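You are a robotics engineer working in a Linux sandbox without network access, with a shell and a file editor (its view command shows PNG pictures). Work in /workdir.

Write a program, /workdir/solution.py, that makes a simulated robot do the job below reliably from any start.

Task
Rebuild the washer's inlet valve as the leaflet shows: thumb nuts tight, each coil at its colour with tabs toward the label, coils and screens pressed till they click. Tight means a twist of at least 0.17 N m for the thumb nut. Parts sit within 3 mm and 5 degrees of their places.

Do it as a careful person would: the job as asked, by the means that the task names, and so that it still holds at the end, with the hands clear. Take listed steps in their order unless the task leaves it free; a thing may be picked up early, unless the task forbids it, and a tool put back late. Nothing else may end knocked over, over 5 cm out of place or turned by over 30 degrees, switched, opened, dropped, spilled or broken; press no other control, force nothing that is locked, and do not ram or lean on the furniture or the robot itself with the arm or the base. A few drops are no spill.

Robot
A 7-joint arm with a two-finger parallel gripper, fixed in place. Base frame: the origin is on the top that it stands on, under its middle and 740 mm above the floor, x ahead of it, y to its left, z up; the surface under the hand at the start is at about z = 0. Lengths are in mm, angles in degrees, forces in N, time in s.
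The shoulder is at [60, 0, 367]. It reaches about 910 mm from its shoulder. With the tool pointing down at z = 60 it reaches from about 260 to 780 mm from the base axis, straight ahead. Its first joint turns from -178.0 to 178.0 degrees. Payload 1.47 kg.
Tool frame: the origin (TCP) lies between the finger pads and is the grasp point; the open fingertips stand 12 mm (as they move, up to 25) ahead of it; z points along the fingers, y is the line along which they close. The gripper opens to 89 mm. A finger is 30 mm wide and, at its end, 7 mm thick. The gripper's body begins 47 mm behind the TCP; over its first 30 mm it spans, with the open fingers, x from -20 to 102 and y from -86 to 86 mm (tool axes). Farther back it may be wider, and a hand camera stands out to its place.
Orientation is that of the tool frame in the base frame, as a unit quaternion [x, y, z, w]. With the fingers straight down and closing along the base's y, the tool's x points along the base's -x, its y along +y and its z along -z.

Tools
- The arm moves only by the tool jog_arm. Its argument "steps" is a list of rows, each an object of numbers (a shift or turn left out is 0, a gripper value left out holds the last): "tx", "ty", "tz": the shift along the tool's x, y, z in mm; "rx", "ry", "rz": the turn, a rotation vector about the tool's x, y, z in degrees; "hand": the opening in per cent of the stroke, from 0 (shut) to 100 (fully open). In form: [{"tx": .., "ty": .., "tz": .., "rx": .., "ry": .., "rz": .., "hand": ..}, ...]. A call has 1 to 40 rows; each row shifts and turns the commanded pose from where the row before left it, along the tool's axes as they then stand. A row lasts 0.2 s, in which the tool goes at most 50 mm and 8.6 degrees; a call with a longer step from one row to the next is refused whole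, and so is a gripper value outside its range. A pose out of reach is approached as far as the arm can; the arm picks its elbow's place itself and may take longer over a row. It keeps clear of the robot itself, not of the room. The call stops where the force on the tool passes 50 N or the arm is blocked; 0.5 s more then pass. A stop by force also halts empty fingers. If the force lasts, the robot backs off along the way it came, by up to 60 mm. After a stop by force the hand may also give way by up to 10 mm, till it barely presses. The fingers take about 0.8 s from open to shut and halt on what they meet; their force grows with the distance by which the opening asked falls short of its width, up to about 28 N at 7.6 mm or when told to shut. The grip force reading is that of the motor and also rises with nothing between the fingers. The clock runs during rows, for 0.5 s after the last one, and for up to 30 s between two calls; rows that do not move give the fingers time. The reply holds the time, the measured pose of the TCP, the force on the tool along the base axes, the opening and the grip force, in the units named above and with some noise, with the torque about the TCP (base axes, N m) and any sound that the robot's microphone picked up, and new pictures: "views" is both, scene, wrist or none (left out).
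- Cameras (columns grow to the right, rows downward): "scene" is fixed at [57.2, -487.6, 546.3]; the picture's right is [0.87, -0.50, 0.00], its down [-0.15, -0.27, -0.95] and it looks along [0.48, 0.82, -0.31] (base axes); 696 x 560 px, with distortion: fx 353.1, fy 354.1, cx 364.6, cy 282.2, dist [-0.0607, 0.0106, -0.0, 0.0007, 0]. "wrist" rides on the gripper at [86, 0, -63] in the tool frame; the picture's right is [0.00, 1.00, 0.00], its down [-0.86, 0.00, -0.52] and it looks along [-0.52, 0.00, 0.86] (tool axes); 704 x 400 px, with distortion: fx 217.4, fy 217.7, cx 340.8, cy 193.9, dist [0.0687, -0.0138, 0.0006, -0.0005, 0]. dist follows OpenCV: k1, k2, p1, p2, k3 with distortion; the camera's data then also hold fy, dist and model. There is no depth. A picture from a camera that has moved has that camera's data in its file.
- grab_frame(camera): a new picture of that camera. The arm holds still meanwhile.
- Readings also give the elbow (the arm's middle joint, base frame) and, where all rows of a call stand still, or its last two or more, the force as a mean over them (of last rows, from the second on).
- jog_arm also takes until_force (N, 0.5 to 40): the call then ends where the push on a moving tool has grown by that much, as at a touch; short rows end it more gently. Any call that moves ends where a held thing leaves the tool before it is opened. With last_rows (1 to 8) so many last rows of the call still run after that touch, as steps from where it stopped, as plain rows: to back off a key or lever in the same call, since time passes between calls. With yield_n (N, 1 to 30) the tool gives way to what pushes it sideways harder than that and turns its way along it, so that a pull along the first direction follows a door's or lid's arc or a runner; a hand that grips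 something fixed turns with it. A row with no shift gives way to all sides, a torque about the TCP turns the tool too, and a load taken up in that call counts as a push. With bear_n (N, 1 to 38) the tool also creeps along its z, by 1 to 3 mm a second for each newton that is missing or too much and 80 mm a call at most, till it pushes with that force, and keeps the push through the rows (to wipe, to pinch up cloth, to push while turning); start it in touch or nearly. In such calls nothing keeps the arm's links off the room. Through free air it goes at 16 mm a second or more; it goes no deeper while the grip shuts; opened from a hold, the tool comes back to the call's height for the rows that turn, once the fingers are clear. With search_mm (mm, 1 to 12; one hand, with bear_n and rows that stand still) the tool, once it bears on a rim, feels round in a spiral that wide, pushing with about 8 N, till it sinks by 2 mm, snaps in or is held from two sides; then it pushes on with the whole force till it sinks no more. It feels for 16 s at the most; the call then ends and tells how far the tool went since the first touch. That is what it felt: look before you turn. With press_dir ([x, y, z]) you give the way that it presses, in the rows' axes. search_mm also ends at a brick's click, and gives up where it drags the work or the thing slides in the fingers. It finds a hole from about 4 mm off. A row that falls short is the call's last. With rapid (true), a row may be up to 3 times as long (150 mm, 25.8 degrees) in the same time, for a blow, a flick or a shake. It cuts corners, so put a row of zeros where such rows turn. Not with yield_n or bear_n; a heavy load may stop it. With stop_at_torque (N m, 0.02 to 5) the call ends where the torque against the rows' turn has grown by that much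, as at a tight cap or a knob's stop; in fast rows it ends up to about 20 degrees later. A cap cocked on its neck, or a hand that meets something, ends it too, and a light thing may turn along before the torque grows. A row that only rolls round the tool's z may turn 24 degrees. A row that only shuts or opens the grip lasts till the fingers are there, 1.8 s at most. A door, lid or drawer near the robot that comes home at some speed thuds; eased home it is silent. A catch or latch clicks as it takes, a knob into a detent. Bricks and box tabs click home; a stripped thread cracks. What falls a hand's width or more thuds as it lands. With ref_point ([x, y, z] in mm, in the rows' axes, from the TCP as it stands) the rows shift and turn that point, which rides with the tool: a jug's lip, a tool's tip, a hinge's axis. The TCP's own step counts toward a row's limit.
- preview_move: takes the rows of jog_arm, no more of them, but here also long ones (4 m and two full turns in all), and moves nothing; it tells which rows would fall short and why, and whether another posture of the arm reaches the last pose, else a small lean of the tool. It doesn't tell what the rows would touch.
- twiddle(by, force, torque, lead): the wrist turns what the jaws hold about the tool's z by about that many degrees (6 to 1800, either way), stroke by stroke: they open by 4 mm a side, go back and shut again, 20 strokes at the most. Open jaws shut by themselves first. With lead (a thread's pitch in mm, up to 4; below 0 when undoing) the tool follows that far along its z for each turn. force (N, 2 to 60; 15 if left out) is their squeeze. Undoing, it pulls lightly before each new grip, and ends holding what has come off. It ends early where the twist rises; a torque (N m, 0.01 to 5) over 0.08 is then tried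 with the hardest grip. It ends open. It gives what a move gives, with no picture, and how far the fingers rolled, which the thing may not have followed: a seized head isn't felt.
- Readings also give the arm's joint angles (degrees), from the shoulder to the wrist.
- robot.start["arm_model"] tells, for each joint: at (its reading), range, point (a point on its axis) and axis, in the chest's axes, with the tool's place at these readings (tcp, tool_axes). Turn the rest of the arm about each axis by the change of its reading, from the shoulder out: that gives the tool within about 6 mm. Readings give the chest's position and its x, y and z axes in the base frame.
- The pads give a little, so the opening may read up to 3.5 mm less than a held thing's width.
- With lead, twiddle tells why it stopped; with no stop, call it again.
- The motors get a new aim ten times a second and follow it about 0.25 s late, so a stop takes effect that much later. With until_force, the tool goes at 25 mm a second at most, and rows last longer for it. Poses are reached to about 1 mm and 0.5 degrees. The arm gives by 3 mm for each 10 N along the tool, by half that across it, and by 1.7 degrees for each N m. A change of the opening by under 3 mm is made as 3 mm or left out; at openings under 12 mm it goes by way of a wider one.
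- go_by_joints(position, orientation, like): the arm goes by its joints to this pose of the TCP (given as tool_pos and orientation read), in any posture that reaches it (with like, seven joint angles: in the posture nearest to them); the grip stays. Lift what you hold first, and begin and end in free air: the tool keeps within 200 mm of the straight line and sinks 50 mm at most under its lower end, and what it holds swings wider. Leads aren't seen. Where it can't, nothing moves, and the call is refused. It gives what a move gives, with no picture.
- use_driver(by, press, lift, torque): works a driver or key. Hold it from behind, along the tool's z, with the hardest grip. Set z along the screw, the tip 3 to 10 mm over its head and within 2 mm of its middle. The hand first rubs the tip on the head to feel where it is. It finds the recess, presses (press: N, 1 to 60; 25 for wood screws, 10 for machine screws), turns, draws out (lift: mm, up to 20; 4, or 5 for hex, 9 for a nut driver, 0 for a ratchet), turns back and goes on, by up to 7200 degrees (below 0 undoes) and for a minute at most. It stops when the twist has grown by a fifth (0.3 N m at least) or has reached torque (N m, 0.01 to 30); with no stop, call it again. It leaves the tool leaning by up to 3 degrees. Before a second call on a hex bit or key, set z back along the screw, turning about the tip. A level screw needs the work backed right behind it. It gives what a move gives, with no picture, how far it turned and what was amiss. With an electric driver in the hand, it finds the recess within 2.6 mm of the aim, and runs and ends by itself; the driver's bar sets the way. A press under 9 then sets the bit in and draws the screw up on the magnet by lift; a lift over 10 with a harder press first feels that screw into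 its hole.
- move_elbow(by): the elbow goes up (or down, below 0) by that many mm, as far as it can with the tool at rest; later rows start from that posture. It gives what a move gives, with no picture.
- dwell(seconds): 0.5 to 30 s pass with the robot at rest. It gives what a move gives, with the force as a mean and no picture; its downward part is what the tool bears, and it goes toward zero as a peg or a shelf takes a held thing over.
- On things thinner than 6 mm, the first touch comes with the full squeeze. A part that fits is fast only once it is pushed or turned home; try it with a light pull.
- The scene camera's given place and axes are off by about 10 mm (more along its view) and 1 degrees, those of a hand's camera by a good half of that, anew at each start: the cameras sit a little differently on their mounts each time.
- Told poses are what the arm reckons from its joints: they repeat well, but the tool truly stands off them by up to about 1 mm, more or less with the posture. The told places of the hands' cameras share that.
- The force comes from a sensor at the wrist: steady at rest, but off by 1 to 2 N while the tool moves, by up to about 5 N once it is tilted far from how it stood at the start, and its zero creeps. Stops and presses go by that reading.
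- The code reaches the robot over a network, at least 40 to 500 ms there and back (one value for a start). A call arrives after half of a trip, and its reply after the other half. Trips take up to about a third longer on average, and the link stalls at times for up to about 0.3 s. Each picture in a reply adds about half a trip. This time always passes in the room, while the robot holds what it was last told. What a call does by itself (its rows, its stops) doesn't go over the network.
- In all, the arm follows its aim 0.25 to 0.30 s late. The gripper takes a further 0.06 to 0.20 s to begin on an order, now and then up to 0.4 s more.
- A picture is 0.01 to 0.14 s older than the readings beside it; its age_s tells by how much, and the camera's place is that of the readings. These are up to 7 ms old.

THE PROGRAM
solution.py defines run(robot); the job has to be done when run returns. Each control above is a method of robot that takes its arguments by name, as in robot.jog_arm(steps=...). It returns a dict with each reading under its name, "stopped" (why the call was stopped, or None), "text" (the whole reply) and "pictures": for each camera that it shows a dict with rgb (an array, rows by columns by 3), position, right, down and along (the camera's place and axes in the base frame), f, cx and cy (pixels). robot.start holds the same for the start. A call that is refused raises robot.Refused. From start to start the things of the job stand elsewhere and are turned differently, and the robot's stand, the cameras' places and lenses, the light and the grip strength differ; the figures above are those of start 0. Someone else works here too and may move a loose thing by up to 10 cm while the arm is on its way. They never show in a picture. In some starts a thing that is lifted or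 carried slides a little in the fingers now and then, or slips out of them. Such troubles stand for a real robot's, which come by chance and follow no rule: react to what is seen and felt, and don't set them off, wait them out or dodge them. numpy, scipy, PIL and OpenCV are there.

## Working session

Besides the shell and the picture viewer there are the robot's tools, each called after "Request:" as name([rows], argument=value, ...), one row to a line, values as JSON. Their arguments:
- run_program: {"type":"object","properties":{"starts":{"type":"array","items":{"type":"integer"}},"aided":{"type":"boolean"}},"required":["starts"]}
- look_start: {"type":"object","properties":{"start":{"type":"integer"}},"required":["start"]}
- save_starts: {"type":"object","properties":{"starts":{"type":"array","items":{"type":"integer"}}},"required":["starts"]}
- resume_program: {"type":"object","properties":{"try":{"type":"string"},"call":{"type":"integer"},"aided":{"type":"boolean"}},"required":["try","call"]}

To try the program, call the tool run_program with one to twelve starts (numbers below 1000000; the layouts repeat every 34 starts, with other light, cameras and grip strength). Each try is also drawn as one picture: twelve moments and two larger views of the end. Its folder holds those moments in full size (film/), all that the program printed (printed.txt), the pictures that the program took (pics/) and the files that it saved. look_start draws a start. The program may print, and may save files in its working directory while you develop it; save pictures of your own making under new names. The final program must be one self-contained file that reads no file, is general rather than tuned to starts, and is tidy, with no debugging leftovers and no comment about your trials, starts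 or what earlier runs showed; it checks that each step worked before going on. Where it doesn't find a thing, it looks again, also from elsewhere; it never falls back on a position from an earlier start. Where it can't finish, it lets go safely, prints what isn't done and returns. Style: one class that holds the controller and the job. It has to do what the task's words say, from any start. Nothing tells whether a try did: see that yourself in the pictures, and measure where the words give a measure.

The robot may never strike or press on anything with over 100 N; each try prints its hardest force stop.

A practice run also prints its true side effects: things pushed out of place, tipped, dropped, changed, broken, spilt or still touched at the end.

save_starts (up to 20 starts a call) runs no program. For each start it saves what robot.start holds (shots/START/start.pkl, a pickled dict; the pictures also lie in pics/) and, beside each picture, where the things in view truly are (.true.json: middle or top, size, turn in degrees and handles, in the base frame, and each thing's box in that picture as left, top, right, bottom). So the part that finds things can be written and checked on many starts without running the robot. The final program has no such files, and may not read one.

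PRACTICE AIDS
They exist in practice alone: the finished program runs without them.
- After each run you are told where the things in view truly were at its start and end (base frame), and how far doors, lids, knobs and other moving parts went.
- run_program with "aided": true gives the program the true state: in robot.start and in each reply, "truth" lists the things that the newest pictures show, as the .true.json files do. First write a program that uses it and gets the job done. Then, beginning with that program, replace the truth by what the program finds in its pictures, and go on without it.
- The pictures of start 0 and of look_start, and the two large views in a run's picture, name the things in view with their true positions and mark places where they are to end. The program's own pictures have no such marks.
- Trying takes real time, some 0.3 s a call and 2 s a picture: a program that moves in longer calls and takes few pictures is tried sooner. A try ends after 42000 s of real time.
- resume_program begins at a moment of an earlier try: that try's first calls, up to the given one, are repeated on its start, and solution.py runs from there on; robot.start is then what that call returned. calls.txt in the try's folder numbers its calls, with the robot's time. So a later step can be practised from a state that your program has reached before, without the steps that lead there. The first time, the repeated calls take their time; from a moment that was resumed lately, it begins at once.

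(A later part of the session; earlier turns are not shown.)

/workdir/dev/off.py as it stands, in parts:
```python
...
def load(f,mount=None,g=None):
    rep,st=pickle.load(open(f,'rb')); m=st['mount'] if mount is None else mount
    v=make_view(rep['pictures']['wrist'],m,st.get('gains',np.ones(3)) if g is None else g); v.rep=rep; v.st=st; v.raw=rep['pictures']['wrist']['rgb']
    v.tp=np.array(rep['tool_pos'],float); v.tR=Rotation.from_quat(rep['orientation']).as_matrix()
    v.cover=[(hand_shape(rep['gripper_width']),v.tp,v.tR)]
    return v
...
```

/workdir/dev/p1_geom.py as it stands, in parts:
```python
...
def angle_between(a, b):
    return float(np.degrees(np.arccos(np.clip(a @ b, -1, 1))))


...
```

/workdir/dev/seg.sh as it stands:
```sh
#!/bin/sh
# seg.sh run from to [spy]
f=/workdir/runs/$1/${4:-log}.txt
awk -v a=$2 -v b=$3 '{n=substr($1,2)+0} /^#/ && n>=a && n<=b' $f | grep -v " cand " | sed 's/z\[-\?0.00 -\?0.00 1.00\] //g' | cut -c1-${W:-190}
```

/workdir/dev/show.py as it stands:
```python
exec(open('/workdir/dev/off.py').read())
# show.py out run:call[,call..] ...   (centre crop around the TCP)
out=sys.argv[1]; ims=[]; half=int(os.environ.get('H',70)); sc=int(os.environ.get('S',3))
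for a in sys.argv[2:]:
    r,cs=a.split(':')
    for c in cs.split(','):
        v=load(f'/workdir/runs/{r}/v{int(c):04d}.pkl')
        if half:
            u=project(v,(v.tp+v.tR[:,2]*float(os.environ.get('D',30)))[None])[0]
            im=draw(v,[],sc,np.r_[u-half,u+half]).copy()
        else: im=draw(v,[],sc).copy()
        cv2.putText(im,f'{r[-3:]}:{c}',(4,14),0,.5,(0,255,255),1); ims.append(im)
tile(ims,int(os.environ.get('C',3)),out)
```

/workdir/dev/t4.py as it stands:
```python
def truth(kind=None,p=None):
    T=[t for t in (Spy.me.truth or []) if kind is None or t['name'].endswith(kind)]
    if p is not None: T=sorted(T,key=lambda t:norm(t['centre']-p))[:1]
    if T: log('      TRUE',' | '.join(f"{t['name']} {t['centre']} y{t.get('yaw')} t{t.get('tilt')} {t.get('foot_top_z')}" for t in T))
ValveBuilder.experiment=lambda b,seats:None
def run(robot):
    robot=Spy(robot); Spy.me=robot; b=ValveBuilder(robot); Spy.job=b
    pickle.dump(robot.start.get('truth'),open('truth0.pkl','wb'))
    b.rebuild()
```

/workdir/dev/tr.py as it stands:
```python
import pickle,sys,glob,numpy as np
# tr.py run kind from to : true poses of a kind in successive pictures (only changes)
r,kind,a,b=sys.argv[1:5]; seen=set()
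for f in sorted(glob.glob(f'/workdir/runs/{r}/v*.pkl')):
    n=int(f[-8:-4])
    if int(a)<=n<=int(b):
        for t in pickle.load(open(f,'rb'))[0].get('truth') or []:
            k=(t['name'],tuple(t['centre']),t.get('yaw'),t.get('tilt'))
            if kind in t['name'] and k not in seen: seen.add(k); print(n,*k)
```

```bash
cd /workdir/dev && python3 tr.py 022_start129 tube 160 230 | grep -v "(97\|(15[01]"; W=200 ./seg.sh 022_start129 171 181 spy | sed 's/ T\[.*\] w/ w/'; python3 tr.py 022_start132 plate 60 410; W=200 ./seg.sh 022_start132 101 106 spy | sed 's/ T\[.*\] w/ w/'; python3 - <<'E'
exec(open('/workdir/dev/off.py').read())
for c in (130,182):
    v=load(f'/workdir/runs/022_start131/v{c:04d}.pkl')
    print([(t[0][:8],t[1].round().tolist()[:2],round(angle_between(t[2][:,2],Z))) for t in v.st['loose']])
E
W=250 ./seg.sh 022_start131 184 194 spy | sed 's/ F\[.*\] w/ w/'
```

```text
160 guide tube (200.0, 349.0, 8.0) -62.0 100
178 guide tube (202.0, 372.0, 23.0) -52.0 34
184 guide tube (188.0, 380.0, 13.0) -102.0 84
#171 341.7 jog_arm until_force=5 n=1 tx=-0.04 ty=0.09 tz=0.08 rx=-0.02 rz=-0.21 -> [205.4, 355.8, 32.9] F[0.1, 0.6, 0.4] w40.8 g0.1  
#172 343.0 jog_arm n=1 hand=18 -> [205.4, 355.8, 32.8] F[0.2, 0.6, 0.3] w24.8 g22.9  
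#173 344.4 jog_arm until_force=7 n=4 tz=-20.0 -> [203.7, 354.5, 52.7] F[0.0, 0.7, 0.2] w24.8 g22.6  
#174 346.0 jog_arm n=4 tz=-92.77 -> [198.5, 345.6, 145.1] F[-0.5, 0.5, 0.4] w24.8 g22.8  
#175 348.1 go_by_joints p=[223.36 358.77 144.44] -> [223.1, 358.7, 143.9] F[-0.3, 1.3, 1.0] w24.8 g23.2   J[36.8, 24.7, 2.8, 130.4, 57.1, 68.3, -154.4]
#176 349.6 jog_arm n=4 tx=-65.57 tz=40.98 -> [223.4, 358.9, 66.7] F[-0.4, 1.3, 1.1] w24.8 g22.5  
#177 353.9 jog_arm until_force=4 n=24 tx=-50.88 tz=31.8 -> [223.8, 358.8, 26.3] F[-0.2, 1.0, 0.9] w24.8 g23.2 stopped in row 18: force 
#178 354.7 jog_arm views=wrist n=1 -> [223.9, 358.9, 26.4] F[0.0, 1.5, 0.5] w24.8 g22.8  
#179 355.8 jog_arm n=1 hand=39 -> [224.3, 358.8, 26.8] F[-0.1, 1.4, 2.2] w34.8 g0.1  
#180 357.9 jog_arm until_force=7 n=7 tz=-30.0 -> [245.9, 345.5, 42.6] F[-0.3, 1.7, 1.3] w34.8 g0.0  
#181 359.4 jog_arm n=4 tx=86.71 tz=-54.18 -> [245.2, 345.3, 145.0] F[-0.4, 1.4, 0.4] w34.8 g0.1  
62 retainer plate (311.0, 252.0, 11.0) -82.0 0
107 retainer plate (312.0, 252.0, 11.0) -82.0 0
131 retainer plate (312.0, 252.0, 11.0) -83.0 0
160 retainer plate (313.0, 253.0, 11.0) -83.0 0
164 retainer plate (304.0, 252.0, 29.0) -86.0 0
169 retainer plate (274.0, 242.0, 20.0) -120.0 6
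174 retainer plate (276.0, 241.0, 19.0) -121.0 8
212 retainer plate (276.0, 241.0, 20.0) -122.0 6
218 retainer plate (280.0, 236.0, 19.0) -121.0 8
#101 219.4 jog_arm views=wrist n=1 -> [294.5, 294.6, 69.5] F[0.0, 0.1, -0.8] w38.9 g0.0  
#102 221.9 jog_arm until_force=5 n=6 tx=0.65 ty=-0.9 tz=26.34 rx=-0.65 rz=-1.12 -> [282.0, 297.6, 46.3] F[-0.2, 0.3, -1.0] w38.9 g0.0  
#103 223.0 jog_arm views=wrist n=1 -> [281.9, 297.5, 46.2] F[0.0, 0.1, -0.8] w38.9 g0.1  
#104 224.7 jog_arm until_force=5 n=4 tx=-0.3 ty=0.08 tz=18.47 rx=0.19 rz=0.32 -> [279.7, 298.5, 42.2] F[-0.3, 0.2, -0.8] w38.9 g0.1 stopped in row 3: force 
#105 226.4 jog_arm n=4 tz=-116.76 -> [337.9, 289.1, 143.9] F[-0.2, 0.0, -0.9] w38.9 g0.0  
#106 228.7 go_by_joints p=[267.01 285.64 148.13] -> [266.7, 285.1, 147.8] F[-0.2, -0.2, -0.7] w38.9 g0.0   J[50.5, -4.2, 5.9, 168.6, 7.8, -4.2, -5.5]
[('yellow c', [394.0, 116.0], 0), ('blue coi', [340.0, 152.0], 0), ('red coil', [286.0, 188.0], 0), ('retainer', [280.0, 61.0], 0), ('thumb nu', [281.0, 125.0], 0)]
[('diaphrag', [815.0, -121.0], 0), ('diaphrag', [767.0, -93.0], 0), ('diaphrag', [720.0, -66.0], 0), ('guide tu', [787.0, -169.0], 0), ('guide tu', [740.0, -141.0], 0), ('screen', [738.0, -203.0], 0), ('screen', [687.0, -173.0], 0), ('thumb nu', [587.0, -75.0], 180), ('yellow c', [394.0, 116.0], 0), ('blue coi', [340.0, 152.0], 0), ('red coil', [286.0, 188.0], 0), ('retainer', [280.0, 61.0], 0), ('thumb nu', [281.0, 125.0], 0)]
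#184 372.4 jog_arm n=1 hand=18 -> [697.7, -108.2, 30.4] w24.8 g22.9  
#185 374.1 jog_arm until_force=7 n=5 tz=-20.0 -> [689.0, -105.1, 47.9] w24.8 g22.9  
#186 375.8 jog_arm n=4 tz=-108.55 -> [643.8, -90.2, 145.5] w24.8 g22.8  
#187 go_by_joints p=[678.60 -105.29 145.44] REFUSED it found no way there; nothing moved
#188 384.4 jog_arm until_force=8 n=40 tx=-87.52 tz=-179.45 -> [643.8, -90.4, 346.1] w24.8 g23.1  
#189 387.2 jog_arm until_force=8 n=11 tx=-24.07 tz=-49.35 -> [643.9, -90.7, 401.3] w24.8 g22.5  
#190 go_by_joints p=[692.51 -97.26 145.44] REFUSED it found no way there; nothing moved
#191 389.9 jog_arm until_force=7 n=10 tz=-45.0 -> [625.2, -84.1, 442.4] w24.8 g23.2  
#192 go_by_joints p=[678.60 -105.29 145.44] REFUSED it found no way there; nothing moved
#193 go_by_joints p=[692.51 -97.26 145.44] REFUSED it found no way there; nothing moved
#194 394.7 go_by_joints p=[719.90 -65.71 145.44] -> [719.9, -65.6, 145.1] w24.8 g23.3   J[-4.7, 50.0, -1.3, 73.3, 1.0, 56.6, -0.5]
```

```bash
cd /workdir/dev && H=75 S=3 D=25 C=4 python3 show.py /tmp/a.png 022_start129:170,177,190,104 022_start132:211,124,378 022_start131:265
```

```text
Traceback (most recent call last):
  File "/workdir/dev/show.py", line 7, in <module>
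    v=load(f'/workdir/runs/{r}/v{int(c):04d}.pkl')
  File "<string>", line 6, in load
FileNotFoundError: [Errno 2] No such file or directory: '/workdir/runs/022_start129/v0177.pkl'
```

View /tmp/a.png

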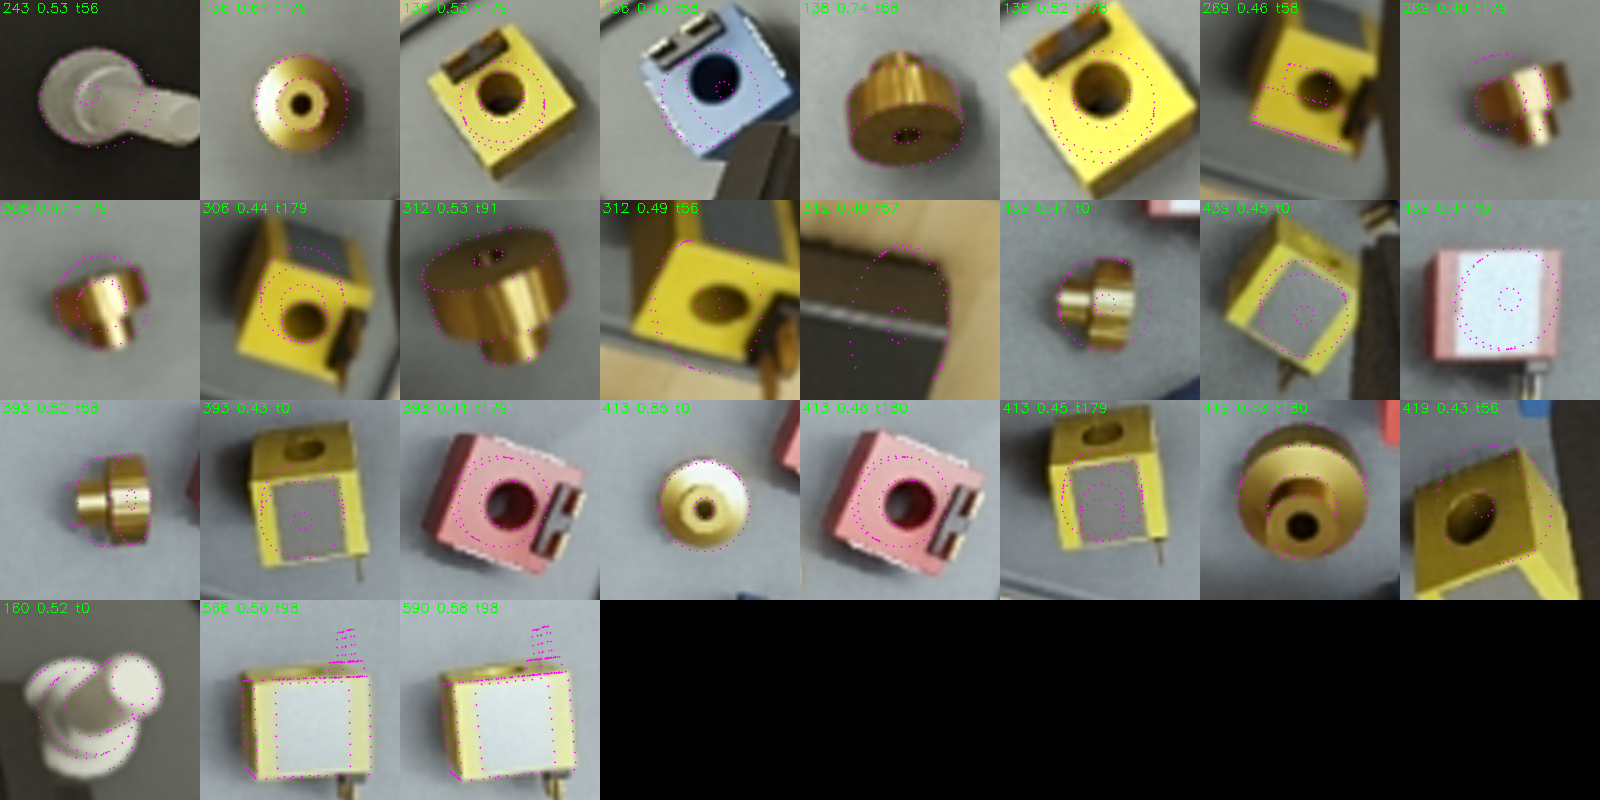

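```bash
cd /workdir/dev && ls && cat mk.sh && wc -l p1_geom.py p2_find.py p3_arm.py p4_job.py devlog.py t4.py && cat p4_job.py
```

```text
ba.py
ba1.py
ba2.py
ba3.py
bak1
base0.py
base1.py
bias.py
cam.py
cands.py
cf.py
dd.py
devlog.py
e1.py
e30.py
e31.py
e32.py
e33.py
e34.py
e35.py
ed.py
ed2.py
ex.sh
fall.pkl
fall.py
fall2.pkl
fall2.py
fall3.py
fp.py
fp2.py
gr.py
hues.py
hz.py
log.txt
lowers.py
mk.sh
mont.py
off.py
p1_geom.py
p2_find.py
p3_arm.py
p3_old.py
p4_job.py
p4_v1.py
p4_v2.py
plan_test.py
probe2.py
probe_an.py
q.py
seg.sh
shapefit.py
show.py
slides.py
t1.py
t2.py
t3.py
t4.py
t5.py
t6.py
t7.py
t8.py
tr.py
v1.py
wb.py
cd /workdir/dev; cat p1_geom.py p2_find.py p3_arm.py p4_job.py devlog.py ${1:-t4.py} > ../solution.py; python3 -m py_compile ../solution.py
  406 p1_geom.py
  207 p2_find.py
  276 p3_arm.py
  471 p4_job.py
   47 devlog.py
    9 t4.py
 1416 total

    def read_label(self):
        """The colour that the label gives each of the three places. Its paper sets the white balance."""
        paper = grid(spread(58, 1), LABEL_Y - 10 + spread(2, 1), [LABEL_Z])[None]
        patches = np.array([grid(x + spread(12, 3), LABEL_Y + spread(3, 1.5), [LABEL_Z]) for x in CUPS])
        for view in self.views_of(self.valve.p, product((230, 300), (0, 70, -70, 140), (-25,))):
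            white, colours = (sample(view.rgb, project(view, points @ self.valve.R.T + self.valve.p))
                              for points in (paper, patches))
            white = np.percentile(white[0], 80, axis=0) + 1
            shares = {colour: has_tint(colours * white.mean() / white, colour, 0.22).mean(1) for colour in COLOURS}
            log('label', white, shares)
            for order in permutations(COLOURS):
                if min(shares[colour][i] for i, colour in enumerate(order)) > 0.5:
                    self.gains = white.mean() / white
                    return order
        raise RuntimeError("the label can't be read")

    def watch_valve(self, view, least=0.55, guess=None):
        """Brings the valve's place up to date from a picture; says whether it shows there."""
        valve, score = match_valve(view, guess or self.valve, 6, 2, self.fitted, self.in_hand())
        if score > least:
            level = Thing("valve", np.r_[valve.p[:2], self.valve.p[2]], turn(Z * heading(valve.R[:, 0])))
            others = [placed(part, level.p, level.R) for part in self.fitted] + self.in_hand()
            was = self.valve  # dev
            self.valve = fit([view], level, [2, 2, 0], [0, 0, 1], others)
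            log('valve', score, self.valve.p - was.p, turn_of(self.valve.R @ was.R.T)[2])
        return score > least

    def regain_valve(self):
        """Looks for the valve around where it last was."""
        for view in self.views_of(self.valve.p, product((280, 380), (0, 70, -70), (-22,))):
            if self.watch_valve(view) or self.watch_valve(view, 0.45, detect_valve(view, self.valve.p[2], self.fitted)[0]):
                return
        raise RuntimeError("the valve can't be found again")

    # ----------------------------------------------------------------------- finding parts

    def on_tray(self, kind, place):
        """A place at the height at which that kind of part stands in its tray."""
        return np.r_[place[:2], self.valve.p[2] + HANDLING[kind].tray_z]

    def candidates(self, view, kinds, centre, radius):
        """The loose parts of these kinds that a picture seems to show around centre, likeliest first."""
        found, kept = [], []
        for kind in kinds:
            search = detect_dropped if LYING[kind] and any(part.kind == kind for part in self.missed) else detect
            found += search(view, kind, self.on_tray(kind, centre), radius, self.assembly() + self.in_hand())
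        for score, part in sorted(found, key=lambda item: -item[0] - 0.3 * (HANDLING[item[1].kind].ways > 0)):
            beside_tall = norm((self.tall - part.p)[:, :2]).min(initial=99) < 25
            least = 0.4 + 0.1 * sum(other.kind == part.kind and overlap(part, other) for other in self.refuted)
            if score > least and not beside_tall and not any(overlap(part, other) for other in kept + [self.valve]):
                kept.append(part)
                log('   cand', score, part)
        return kept

    def take_stock(self, centre):
        """Brings the list of loose parts up to date around centre. Once one is missed, it looks from changing sides."""
        centre, (roll, lean) = np.r_[centre[:2], self.valve.p[2]], next(self.slants) if self.missed else (0, -20)
        for view in self.views_of(centre, product((250, 330), (roll, 0, 50, -50), (lean, -20, -30, -5, 10))):
            fresh = self.candidates(view, HANDLING, centre, 170)
            self.loose = fresh + [part for part in self.loose if not any(overlap(part, new) for new in fresh) and (
                norm(part.p - centre) > 150 or not in_full_view(view, part) or overlap(part, self.valve))]
            return

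    def places_to_search(self, kind):
        """Where a part may be: where one was missed, where one shows from high up, then all round the valve."""
        yield from [part.p for part in self.missed[::-1] if part.kind == kind][:3] * 2
        for view in self.views_of(self.valve.p, [(450, roll, -22) for roll in (90, -90, 0)]):
            yield from (part.p for part in self.candidates(view, [kind], self.valve.p, 480)[:3])
        for radius, bearing in product((220, 330), range(0, 360, 45)):
            yield self.valve.p + turn(Z * bearing) @ X * radius

    def find(self, kind):
        """A loose part of that kind."""
        places = self.places_to_search(kind)
        while not (known := [part for part in self.loose if part.kind == kind]):
            place = next(places, None)
            if place is None:
                raise LookupError(f"no {kind} is to be found")
            self.take_stock(place)
        return min(known, key=lambda part: np.inf if has_fallen(part) else norm(part.p - self.valve.p))

    # ----------------------------------------------------------------------- planning grips

    @staticmethod
    def grip_point(part, R, offset=0.0):
        """Where the TCP goes to grip a standing part, offset from the pads' middle toward their low corners."""
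        handling, low_side = HANDLING[part.kind], -np.sign(R[2, 0]) * R[:, 0]
        corner_drop = min(9.5, 15 - offset) * abs(R[2, 0] / R[2, 2])
        tips = part.p + part.R[:, 2] * (handling.grip_z + corner_drop) - offset * low_side
        return tips - R[:, 2] * tip_reach(handling.width)

    def ranked(self, poses, opening):
        """Those of the poses (p, R, handicap) that have room and are in reach, the roomy and upright ones first."""
        obstacles, costs = self.obstacles(), []
        for p, R, handicap in poses:
            room = self.clearance(obstacles, p, R, opening)
            roll = abs(wrap(heading(R[:, 1]) - 90 - heading(self.shoulder - p)))
            cost = handicap + angle_between(R[:, 2], -Z) + 0.03 * roll + 0.7 * max(0, 10 - room)
            costs.append(cost if room > 0 else np.inf)
        for i in np.argsort(costs):
            p, R, _ = poses[i]
            if costs[i] < np.inf and all(self.posture(p - back * R[:, 2], R, 4) is not None for back in (0, 90, 130)):
                yield p, R

    def placings(self, held, place, ways=None):
        """The tool's poses that put a part, held like this, just over a place, turned in any of so many ways."""
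        ways = ways or HANDLING[place.kind].ways or 12
        axes = [turn(Z * 360 * i / ways) @ place.R @ held.R.T for i in range(ways)]
        opening = (self.held_width if self.held else HANDLING[place.kind].width) + 10
        return self.ranked([(place.p + 8 * Z - R @ held.p, R, 0) for R in axes], opening)

    def grips(self, part, seat):
        """The tool's poses that grip a part so that it can then be seated."""
        handling = HANDLING[part.kind]
        yaws = heading(part.R[:, 0]) + np.array([0, 180]) if handling.ways else \
            heading(self.shoulder - part.p) + spread(140, 20)
        poses = []
        for yaw, lean in product(yaws, spread(27, 3)):
            R = tool_axes(yaw, lean)
            poses.append((self.grip_point(part, R, 9 * (part.kind in FLANGED and abs(lean) > 7)), R, 0))
        for p, R in chain(self.ranked(poses, handling.width + 16), self.ranked(poses, handling.width + 7)):
            if next(self.placings(relative(part, p, R), self.on_valve(seat)), None):
                yield p, R

    def righting_grips(self, part):
        """The tool's poses that grip a fallen part, first those from which it can be put down upright."""
        piece, width, floor, poses = waist(part.kind), grip_width(part), underside(part), []
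        middle = part.p + part.R @ (piece.low + piece.high) / 2
        for yaw, lean in product(range(0, 360, 45 if part.R[2, 2] < -0.97 else 180), LEANS):
            R = tool_axes(heading(part.R[:, 2]) + yaw, lean)
            after = tool_axes(0, righting_lean(R.T @ part.R))
            righted = placed(relative(part, middle, R), np.zeros(3), after)
            for offset in spread(10, 2.5):
                corner, corner_after = (3 * axes[2, 2] + offset * axes[2, 0] - 15 * abs(axes[2, 0]) for axes in (R, after))
                if middle[2] + corner > floor + 1:
                    tilt, drop = angle_between(righted.R[:, 2], Z), underside(righted) - corner_after
                    poses.append((middle + R @ [offset, 0, 3 - tip_reach(width)], R, 2 * max(10, tilt) + max(0, drop)))
        return chain(self.ranked(poses, width + 16), self.ranked(poses, width + 7))

    # ----------------------------------------------------------------------- picking

    def approach(self, part, grips):
        """Brings the open hand to 45 mm from one of the grips; gives the part's place in that grip."""
        for p, R in islice(grips, 0, 24, 3):
            log('grip', p, heading(R[:, 1]) - 90, R[:, 2])
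            if self.travel(p - 110 * R[:, 2], R):
                width = grip_width(part)
                self.set_opening(width + (16 if self.clearance(self.obstacles(), p, R, width + 16) > 0 else 7))
                in_reach = "fall short" not in self.robot.preview_move(steps=self.rows_to(p, R, 15))["text"]
                if in_reach and self.glide(p - 45 * R[:, 2], step=20):
                    return relative(part, p, R)
        raise RuntimeError(f"the hand can't get at the {part.kind}")

    def confirm(self, view, part):
        """The part as a picture from close by shows it; None if it lies otherwise and needs a new approach."""
        place = self.on_tray(part.kind, middle_of(part)) if has_fallen(part) else part.p
        found = (detect_dropped if LYING[part.kind] else detect)(view, part.kind, place, 0, self.loose + self.assembly())
        score, seen = max(found, key=lambda item: item[0], default=(0, None))
        mistaken = part.kind not in COILS and any(overlap(coil, part) for coil in self.candidates(view, COILS, part.p, 0))
        log('sight', score, seen, mistaken)
        if score < 0.38 or mistaken:
            self.missed.append(part)
            self.refuted.append(part)
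            raise RuntimeError(f"the {part.kind} isn't where it was")
        ways = HANDLING[part.kind].ways * (4 if has_fallen(seen) else 1) or 36
        twins = [spun(seen, seen.R[:, 2] * 360 * i / ways) for i in range(ways)]
        seen = min(twins, key=lambda twin: norm(turn_of(twin.R @ part.R.T)))
        if norm(turn_of(seen.R @ part.R.T)) > 12:
            self.loose.append(seen)
            return None
        return seen

    def refine(self, views, part):
        """A part fitted to those of the pictures that show it well."""
        others, good = self.loose + self.assembly(), []
        turn_play = [0, 0, 3 * (HANDLING[part.kind].ways > 0 or has_fallen(part))]
        for view in views:
            seen = best_shift(view, [part], grid(spread(3, 0.7), spread(3, 0.7), [0]), others)
            good += [view] * (edge_score(view, seen, others) > 0.35)
        return fit(good, part, [5, 5, 5 * (len(good) > 1)], turn_play, others, reaches=(4, 3, 2, 1.5, 1.25))

    def fetch(self, seat):
        """Takes up a part for a seat. One that has fallen over is first stood up."""
        for _ in range(6):
            known = self.find(seat.kind)
            self.loose = [other for other in self.loose if other is not known]
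            grip = self.approach(known, self.righting_grips(known) if has_fallen(known) else self.grips(known, seat))
            view = self.look()
            if part := self.confirm(view, known):
                self.pick(part, grip, [view])
                if not has_fallen(part):
                    return
                self.set_down()
        raise RuntimeError(f"the {seat.kind} can't be taken up the right way round")

    def pick(self, part, grip, views):
        """Grips and lifts the part before the hand, looking at it twice more on the way down."""
        width, hover = grip_width(part), 2.5 * (part.kind in FLANGED and not has_fallen(part))
        for back in (18, hover, hover):
            R = turn(Z * turn_of(part.R @ (self.aim_R @ grip.R).T)[2]) @ self.aim_R
            goal = part.p - R @ (grip.p + back * Z)
            if not self.glide(goal, R, step=5, until_force=5) and norm(self.p - goal) > 2.5:
                raise RuntimeError(f"something is in the way to the {part.kind}")
            if len(views) < 3:
                views.append(self.look())
                part = self.refine(views, part)
                log('sighted', part); truth(part.kind, part.p)
        if hover:
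            self.set_opening(width + 5)
            self.glide(self.aim_p - 7 * Z, step=0.7, until_force=3)
            part = part._replace(p=np.r_[part.p[:2], placed(grip, self.p, self.R).p[2]])
            part = fit(views[1:2], part, [3, 3, 0], [0, 0, 0], reaches=(4, 3, 2, 1.5))
            log('touched', part)
        self.set_opening(width - 9)
        held = relative(part, self.p, self.R)
        self.held, self.held_width = held._replace(p=held.p * [1, 0, 1]), width
        self.taken.append(part)
        self.check_grip()
        if not self.withdraw(max(20, HANDLING[part.kind].entry + 5)):
            raise RuntimeError(f"the {part.kind} doesn't come free")

    def check_grip(self):
        """Makes sure that the fingers still hold what they took."""
        if self.held and (abs(self.opening - self.held_width) > 3.5 or self.reply["finger_force"] < 2):
            self.missed += self.in_hand()
            self.release()
            raise RuntimeError(f"the {self.missed[-1].kind} isn't in the fingers")

    def withdraw(self, length):
        """Draws the hand back gently, straight up with a part that is on the valve; says whether it came free."""
        way = Z if any(overlap(part, self.valve) for part in self.in_hand()) else -self.aim_R[:, 2]
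        free = self.glide(self.aim_p + length * way, step=5, until_force=7) or not self.reply["stopped"]
        self.check_grip()
        return free

    def release(self):
        self.set_opening(max(self.opening, self.held_width) + 10)
        self.held = None
        self.withdraw(30)

    def carry(self, poses, rise):
        """Takes the held part to so far over one of the poses; says whether it got there."""
        for p, R in islice(poses, 3):
            arrived = self.travel(p + rise * Z, R)
            self.check_grip()
            if arrived:
                return True
        return False

    def set_down(self):
        """Puts the held part, as upright as the hand can turn it, on a free place from which a part was taken."""
        kind, plate = self.held.kind, "retainer plate"
        axes = tool_axes(0, righting_lean(self.held.R)) @ self.held.R
        for spot in sorted(self.taken, key=lambda part: abs(norm(part.p - self.shoulder) - EASY_REACH)):
            crowded = any(overlap(spot, other) or norm(spot.p - other.p) < 45 for other in self.loose + [self.valve])
            if crowded or (spot.kind == plate) != (kind == plate):
                continue
            place = Thing(kind, np.r_[spot.p[:2], self.valve.p[2] + HANDLING[kind].tray_z], axes)
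            if self.carry(self.placings(self.held, spot) if kind == plate else self.placings(self.held, place, 12), 40):
                self.glide(self.aim_p - 60 * Z, step=2.5, until_force=4)
                self.missed += self.in_hand()
                log('set down', self.missed[-1]); self.look()
                return self.release()
        raise RuntimeError(f"there is no place to put the {kind} down")

    # ----------------------------------------------------------------------- seating

    def watch_held(self, view):
        """Finds whether a part that shows well between the fingers has slid in them."""
        was = self.in_hand()[0]
        guesses = [spun(was, self.R[:, 1] * angle) for angle in spread(20, 4)]
        slid = best_shift(view, guesses, grid(spread(8, 1), [0], spread(8, 1)) @ self.R.T)
        slid = fit([view], slid, [3, 0.3, 3], [0.2, 5, 0.2], axes=self.R)
        kept = fit([view], was, [0.5, 0.3, 0], [0.2, 0.3, 0.2], axes=self.R)
        log('held', *[(edge_score(view, t), (t.p - was.p) @ self.R, turn_of(t.R @ was.R.T) @ self.R) for t in (kept, slid)], edge_score(view, was)); truth(was.kind, was.p)
        if HANDLING[was.kind].width > 20 and edge_score(view, slid) > edge_score(view, kept) + 0.08:
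            self.held = relative(slid, self.p, self.R)
            log('SLID')

    def seat_pose(self, seat):
        """The tool's pose, turned as little as may be, that has the held part on its seat."""
        seat, now, ways = self.on_valve(seat), self.aim_R @ self.held.R, HANDLING[seat.kind].ways
        off = turn_of(now @ seat.R.T)[2]
        R = turn(Z * (off - (wrap(off * ways) / ways if ways else 0))) @ seat.R @ self.held.R.T
        return seat.p - R @ self.held.p, R

    def line_up(self, seat):
        """Brings the held part just over its seat, going by pictures of both."""
        arrived = regained = False
        for _ in range(6):
            if not arrived and not self.carry(self.placings(self.held, self.on_valve(seat)), 100 - seat.p[2]):
                break
            view = self.look()
            self.check_grip()
            self.watch_held(view)
            if not self.watch_valve(view) and not regained:
                self.regain_valve()
                arrived, regained = False, True
                continue
            p, R = self.seat_pose(seat)
            p += (HANDLING[seat.kind].entry + 10) * Z
            close = norm(p - self.p) < 2
            arrived = self.glide(p, R, step=5, until_force=6)
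            self.check_grip()
            if arrived and close:
                return
        raise RuntimeError(f"the {seat.kind} can't be brought over its seat")

    def lower(self, seat, aside=0 * X):
        """Lowers the held part till it touches."""
        p, R = self.seat_pose(seat)
        self.glide(p + aside - 4 * Z, R, step=1.5, until_force=4)
        log('lower', self.p - p, self.reply['force'], self.reply.get('heard'))
        self.check_grip()

    def feel_round(self):
        """Lets the held part feel for the opening on whose rim it stands."""
        self.note(self.robot.jog_arm(steps=[{}] * 3, bear_n=6, search_mm=3, press_dir=(-Z @ self.R).tolist()))
        self.adopt_pose()
        self.check_grip()

    def insert(self, seat):
        """Puts the held part into its seat. A diaphragm, which cocks if dragged, is tried at spot after spot."""
        def inside():
            log('height', self.p[2] - self.seat_pose(seat)[0][2])
            return self.p[2] - self.seat_pose(seat)[0][2] < HANDLING[seat.kind].inside

        self.clicked = False
        self.line_up(seat)
        self.lower(seat)
        for bearing in (0, 180, 60, 240, 120, 300) if seat.kind == "diaphragm" else (None, None):
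            if inside():
                return
            if bearing is None:
                self.feel_round()
                log('search')
            else:
                aside = turn(Z * bearing) @ X * 1.8
                self.glide(self.seat_pose(seat)[0] + aside + 12 * Z, step=2, until_force=6)
                self.lower(seat, aside)
        if not inside():
            raise RuntimeError(f"the {seat.kind} doesn't go in")

    def descend_to(self, p, R):
        """Brings the empty hand down to a pose at the valve, going by a picture; says whether it got there."""
        pose = relative(Thing("tool", p, R), self.valve.p, self.valve.R)
        for regained in (False, True):
            _, p, R = self.on_valve(pose)
            if self.travel(p + 55 * Z, R) and (self.watch_valve(self.look()) or regained):
                _, p, R = self.on_valve(pose)
                return self.glide(p, R, step=4, until_force=4) or norm(self.p - p) < 3
            self.regain_valve()
        return False

    def press(self, seat):
        """Presses the part on a seat down with both fingertips, harder each time; says whether it clicked."""
        opening, between_tips = PRESSED[seat.kind]
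        p = self.on_valve(seat).p + self.valve.R @ between_tips + tip_reach(opening) * Z
        yaws = heading(self.valve.R[:, 1]) + np.arange(0, 360, 180 if seat.kind in COILS else 30)
        self.set_opening(opening)
        for _, R in islice(self.ranked([(p + 5 * Z, tool_axes(yaw), 0) for yaw in yaws], opening), 2):
            if not self.clicked and self.descend_to(p + 6 * Z, R):
                above = self.aim_p
                for force in (20, 30, 40):
                    if not self.clicked:
                        self.glide(above - (9 + 0.4 * force) * Z, R, step=1.5, until_force=force)
                        log('press', force, self.p - p, self.reply['force'], self.reply.get('heard'))
                self.glide(above + 5 * Z, R, step=5)
                self.withdraw(20)
        return self.clicked

    def tighten(self, seat):
        """Runs the nut that stands on its stud down; says whether it came tight."""
        p, obstacles = self.grip_point(self.on_valve(seat), tool_axes(0)) + 5.5 * Z, self.obstacles()
        facing, tight = heading(self.shoulder - p), False

        def merit(roll):
            room = [self.clearance(obstacles, p + 10 * Z, tool_axes(facing + roll - swept), 31)
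                    for swept in range(0, 211, 15)]
            return min(*room, 4) - 0.01 * abs(roll - 80)

        if self.descend_to(p, tool_axes(facing + max(range(0, 161, 20), key=merit))):
            for torque in NUT_TORQUES:
                reply = self.note(self.robot.twiddle(by=1080, lead=THREAD_PITCH, torque=torque, force=15))
                log('twiddle', reply['stopped'], reply.get('fingers rolled'), self.p - p, reply.get('heard'))
                self.adopt_pose()
                if tight := "torque asked" in str(reply["stopped"]):
                    break
        self.withdraw(30)
        return tight

    def seen_on_seat(self, view, seat):
        """Whether a picture shows the part on its seat."""
        part, ways = self.on_valve(seat), HANDLING[seat.kind].ways
        others = [self.valve] + [self.on_valve(other) for other in self.fitted if other is not seat]
        seen = fit([view], part, [2, 2, 2], [3, 3, 3 * (ways > 0)], others[1:])
        shift, spin = norm(middle_of(seen) - middle_of(part)), norm(turn_of(seen.R @ part.R.T))
        log('seat', seat.kind, edge_score(view, seen, others[1:]), tint_shares(view, seen, others[1:]), shift, spin); truth(seat.kind, part.p)
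        return edge_score(view, seen, others[1:]) > 0.33 and shift < 3 and spin < 5

    def is_seated(self, seat):
        """Whether the part is seen on its seat, from here or else from another side."""
        self.set_opening(HANDLING[seat.kind].width + 16)
        elsewhere = self.views_of(self.on_valve(seat).p, product((170,), (0, 70, -70), (-20,)))
        return any(self.seen_on_seat(view, seat) for view in chain([self.look()], elsewhere))

    # ----------------------------------------------------------------------- the job

    def survey(self):
        """Finds the valve and what is around it; gives the seats in the order in which they are filled."""
        self.spot_valve()
        sets = self.stereo_sets()
        self.map_surroundings(sets)
        self.calibrate()
        self.map_surroundings(sets)
        places = [(kind, x, 0) for kind in ("diaphragm", "guide tube") for x in CUPS] + [("retainer plate", 0, 0)]
        places += [("thumb nut", x, 0) for x in STUDS] + [("screen", x, PORT_Y) for x in PORTS]
        places += [(colour + " coil", x, 0) for colour, x in zip(self.read_label(), CUPS)]
        return [Thing(kind, np.array([x, y, HANDLING[kind].seat_z]), np.eye(3)) for kind, x, y in places]

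    def install(self, seat):
        """Fetches a part, fits it and makes it fast."""
        self.fetch(seat)
        self.insert(seat)
        self.release()
        fast = self.tighten(seat) if seat.kind == "thumb nut" else seat.kind not in PRESSED or self.press(seat)
        if not self.is_seated(seat):
            self.loose.append(self.on_valve(seat))
            raise RuntimeError(f"the {seat.kind} isn't on its seat")
        self.fitted.append(seat)
        if not fast:
            print(f"Not done: a {seat.kind} is on its seat, but didn't click or come tight.")

    def free_hand(self):
        """Draws back from a mishap and puts down what is held."""
        if not self.withdraw(45) and self.held:
            self.loose += self.in_hand()
            self.release()
        if self.held:
            self.set_down()

    def fill(self, seat):
        """Fills a seat, taking stock and starting over after each mishap."""
        for attempt in range(ATTEMPTS):
            try:
                log('=====', seat.kind, seat.p[0], time.process_time())
                if attempt:
                    self.free_hand()
                    self.take_stock(self.p)
                return self.install(seat)
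            except (RuntimeError, self.robot.Refused) as trouble:
                print(f"Trouble: {trouble}.")
                log('TROUBLE', trouble); self.look()
        raise RuntimeError(f"the {seat.kind} can't be fitted")

    def rebuild(self):
        """Does the whole job, and ends with the hand empty and clear."""
        seats, troubles = [], (RuntimeError, LookupError, self.robot.Refused)
        try:
            seats = self.survey()
            self.experiment(seats)  # dev
            for seat in seats:
                self.fill(seat)
        except troubles as trouble:
            log('GAVE UP', traceback.format_exc())
            left = ", ".join(seat.kind for seat in seats[len(self.fitted):]) or "all parts"
            print(f"Not done, as {trouble}. Still to be fitted: {left}.")
        with suppress(*troubles):
            self.free_hand()
            self.withdraw(60)
```

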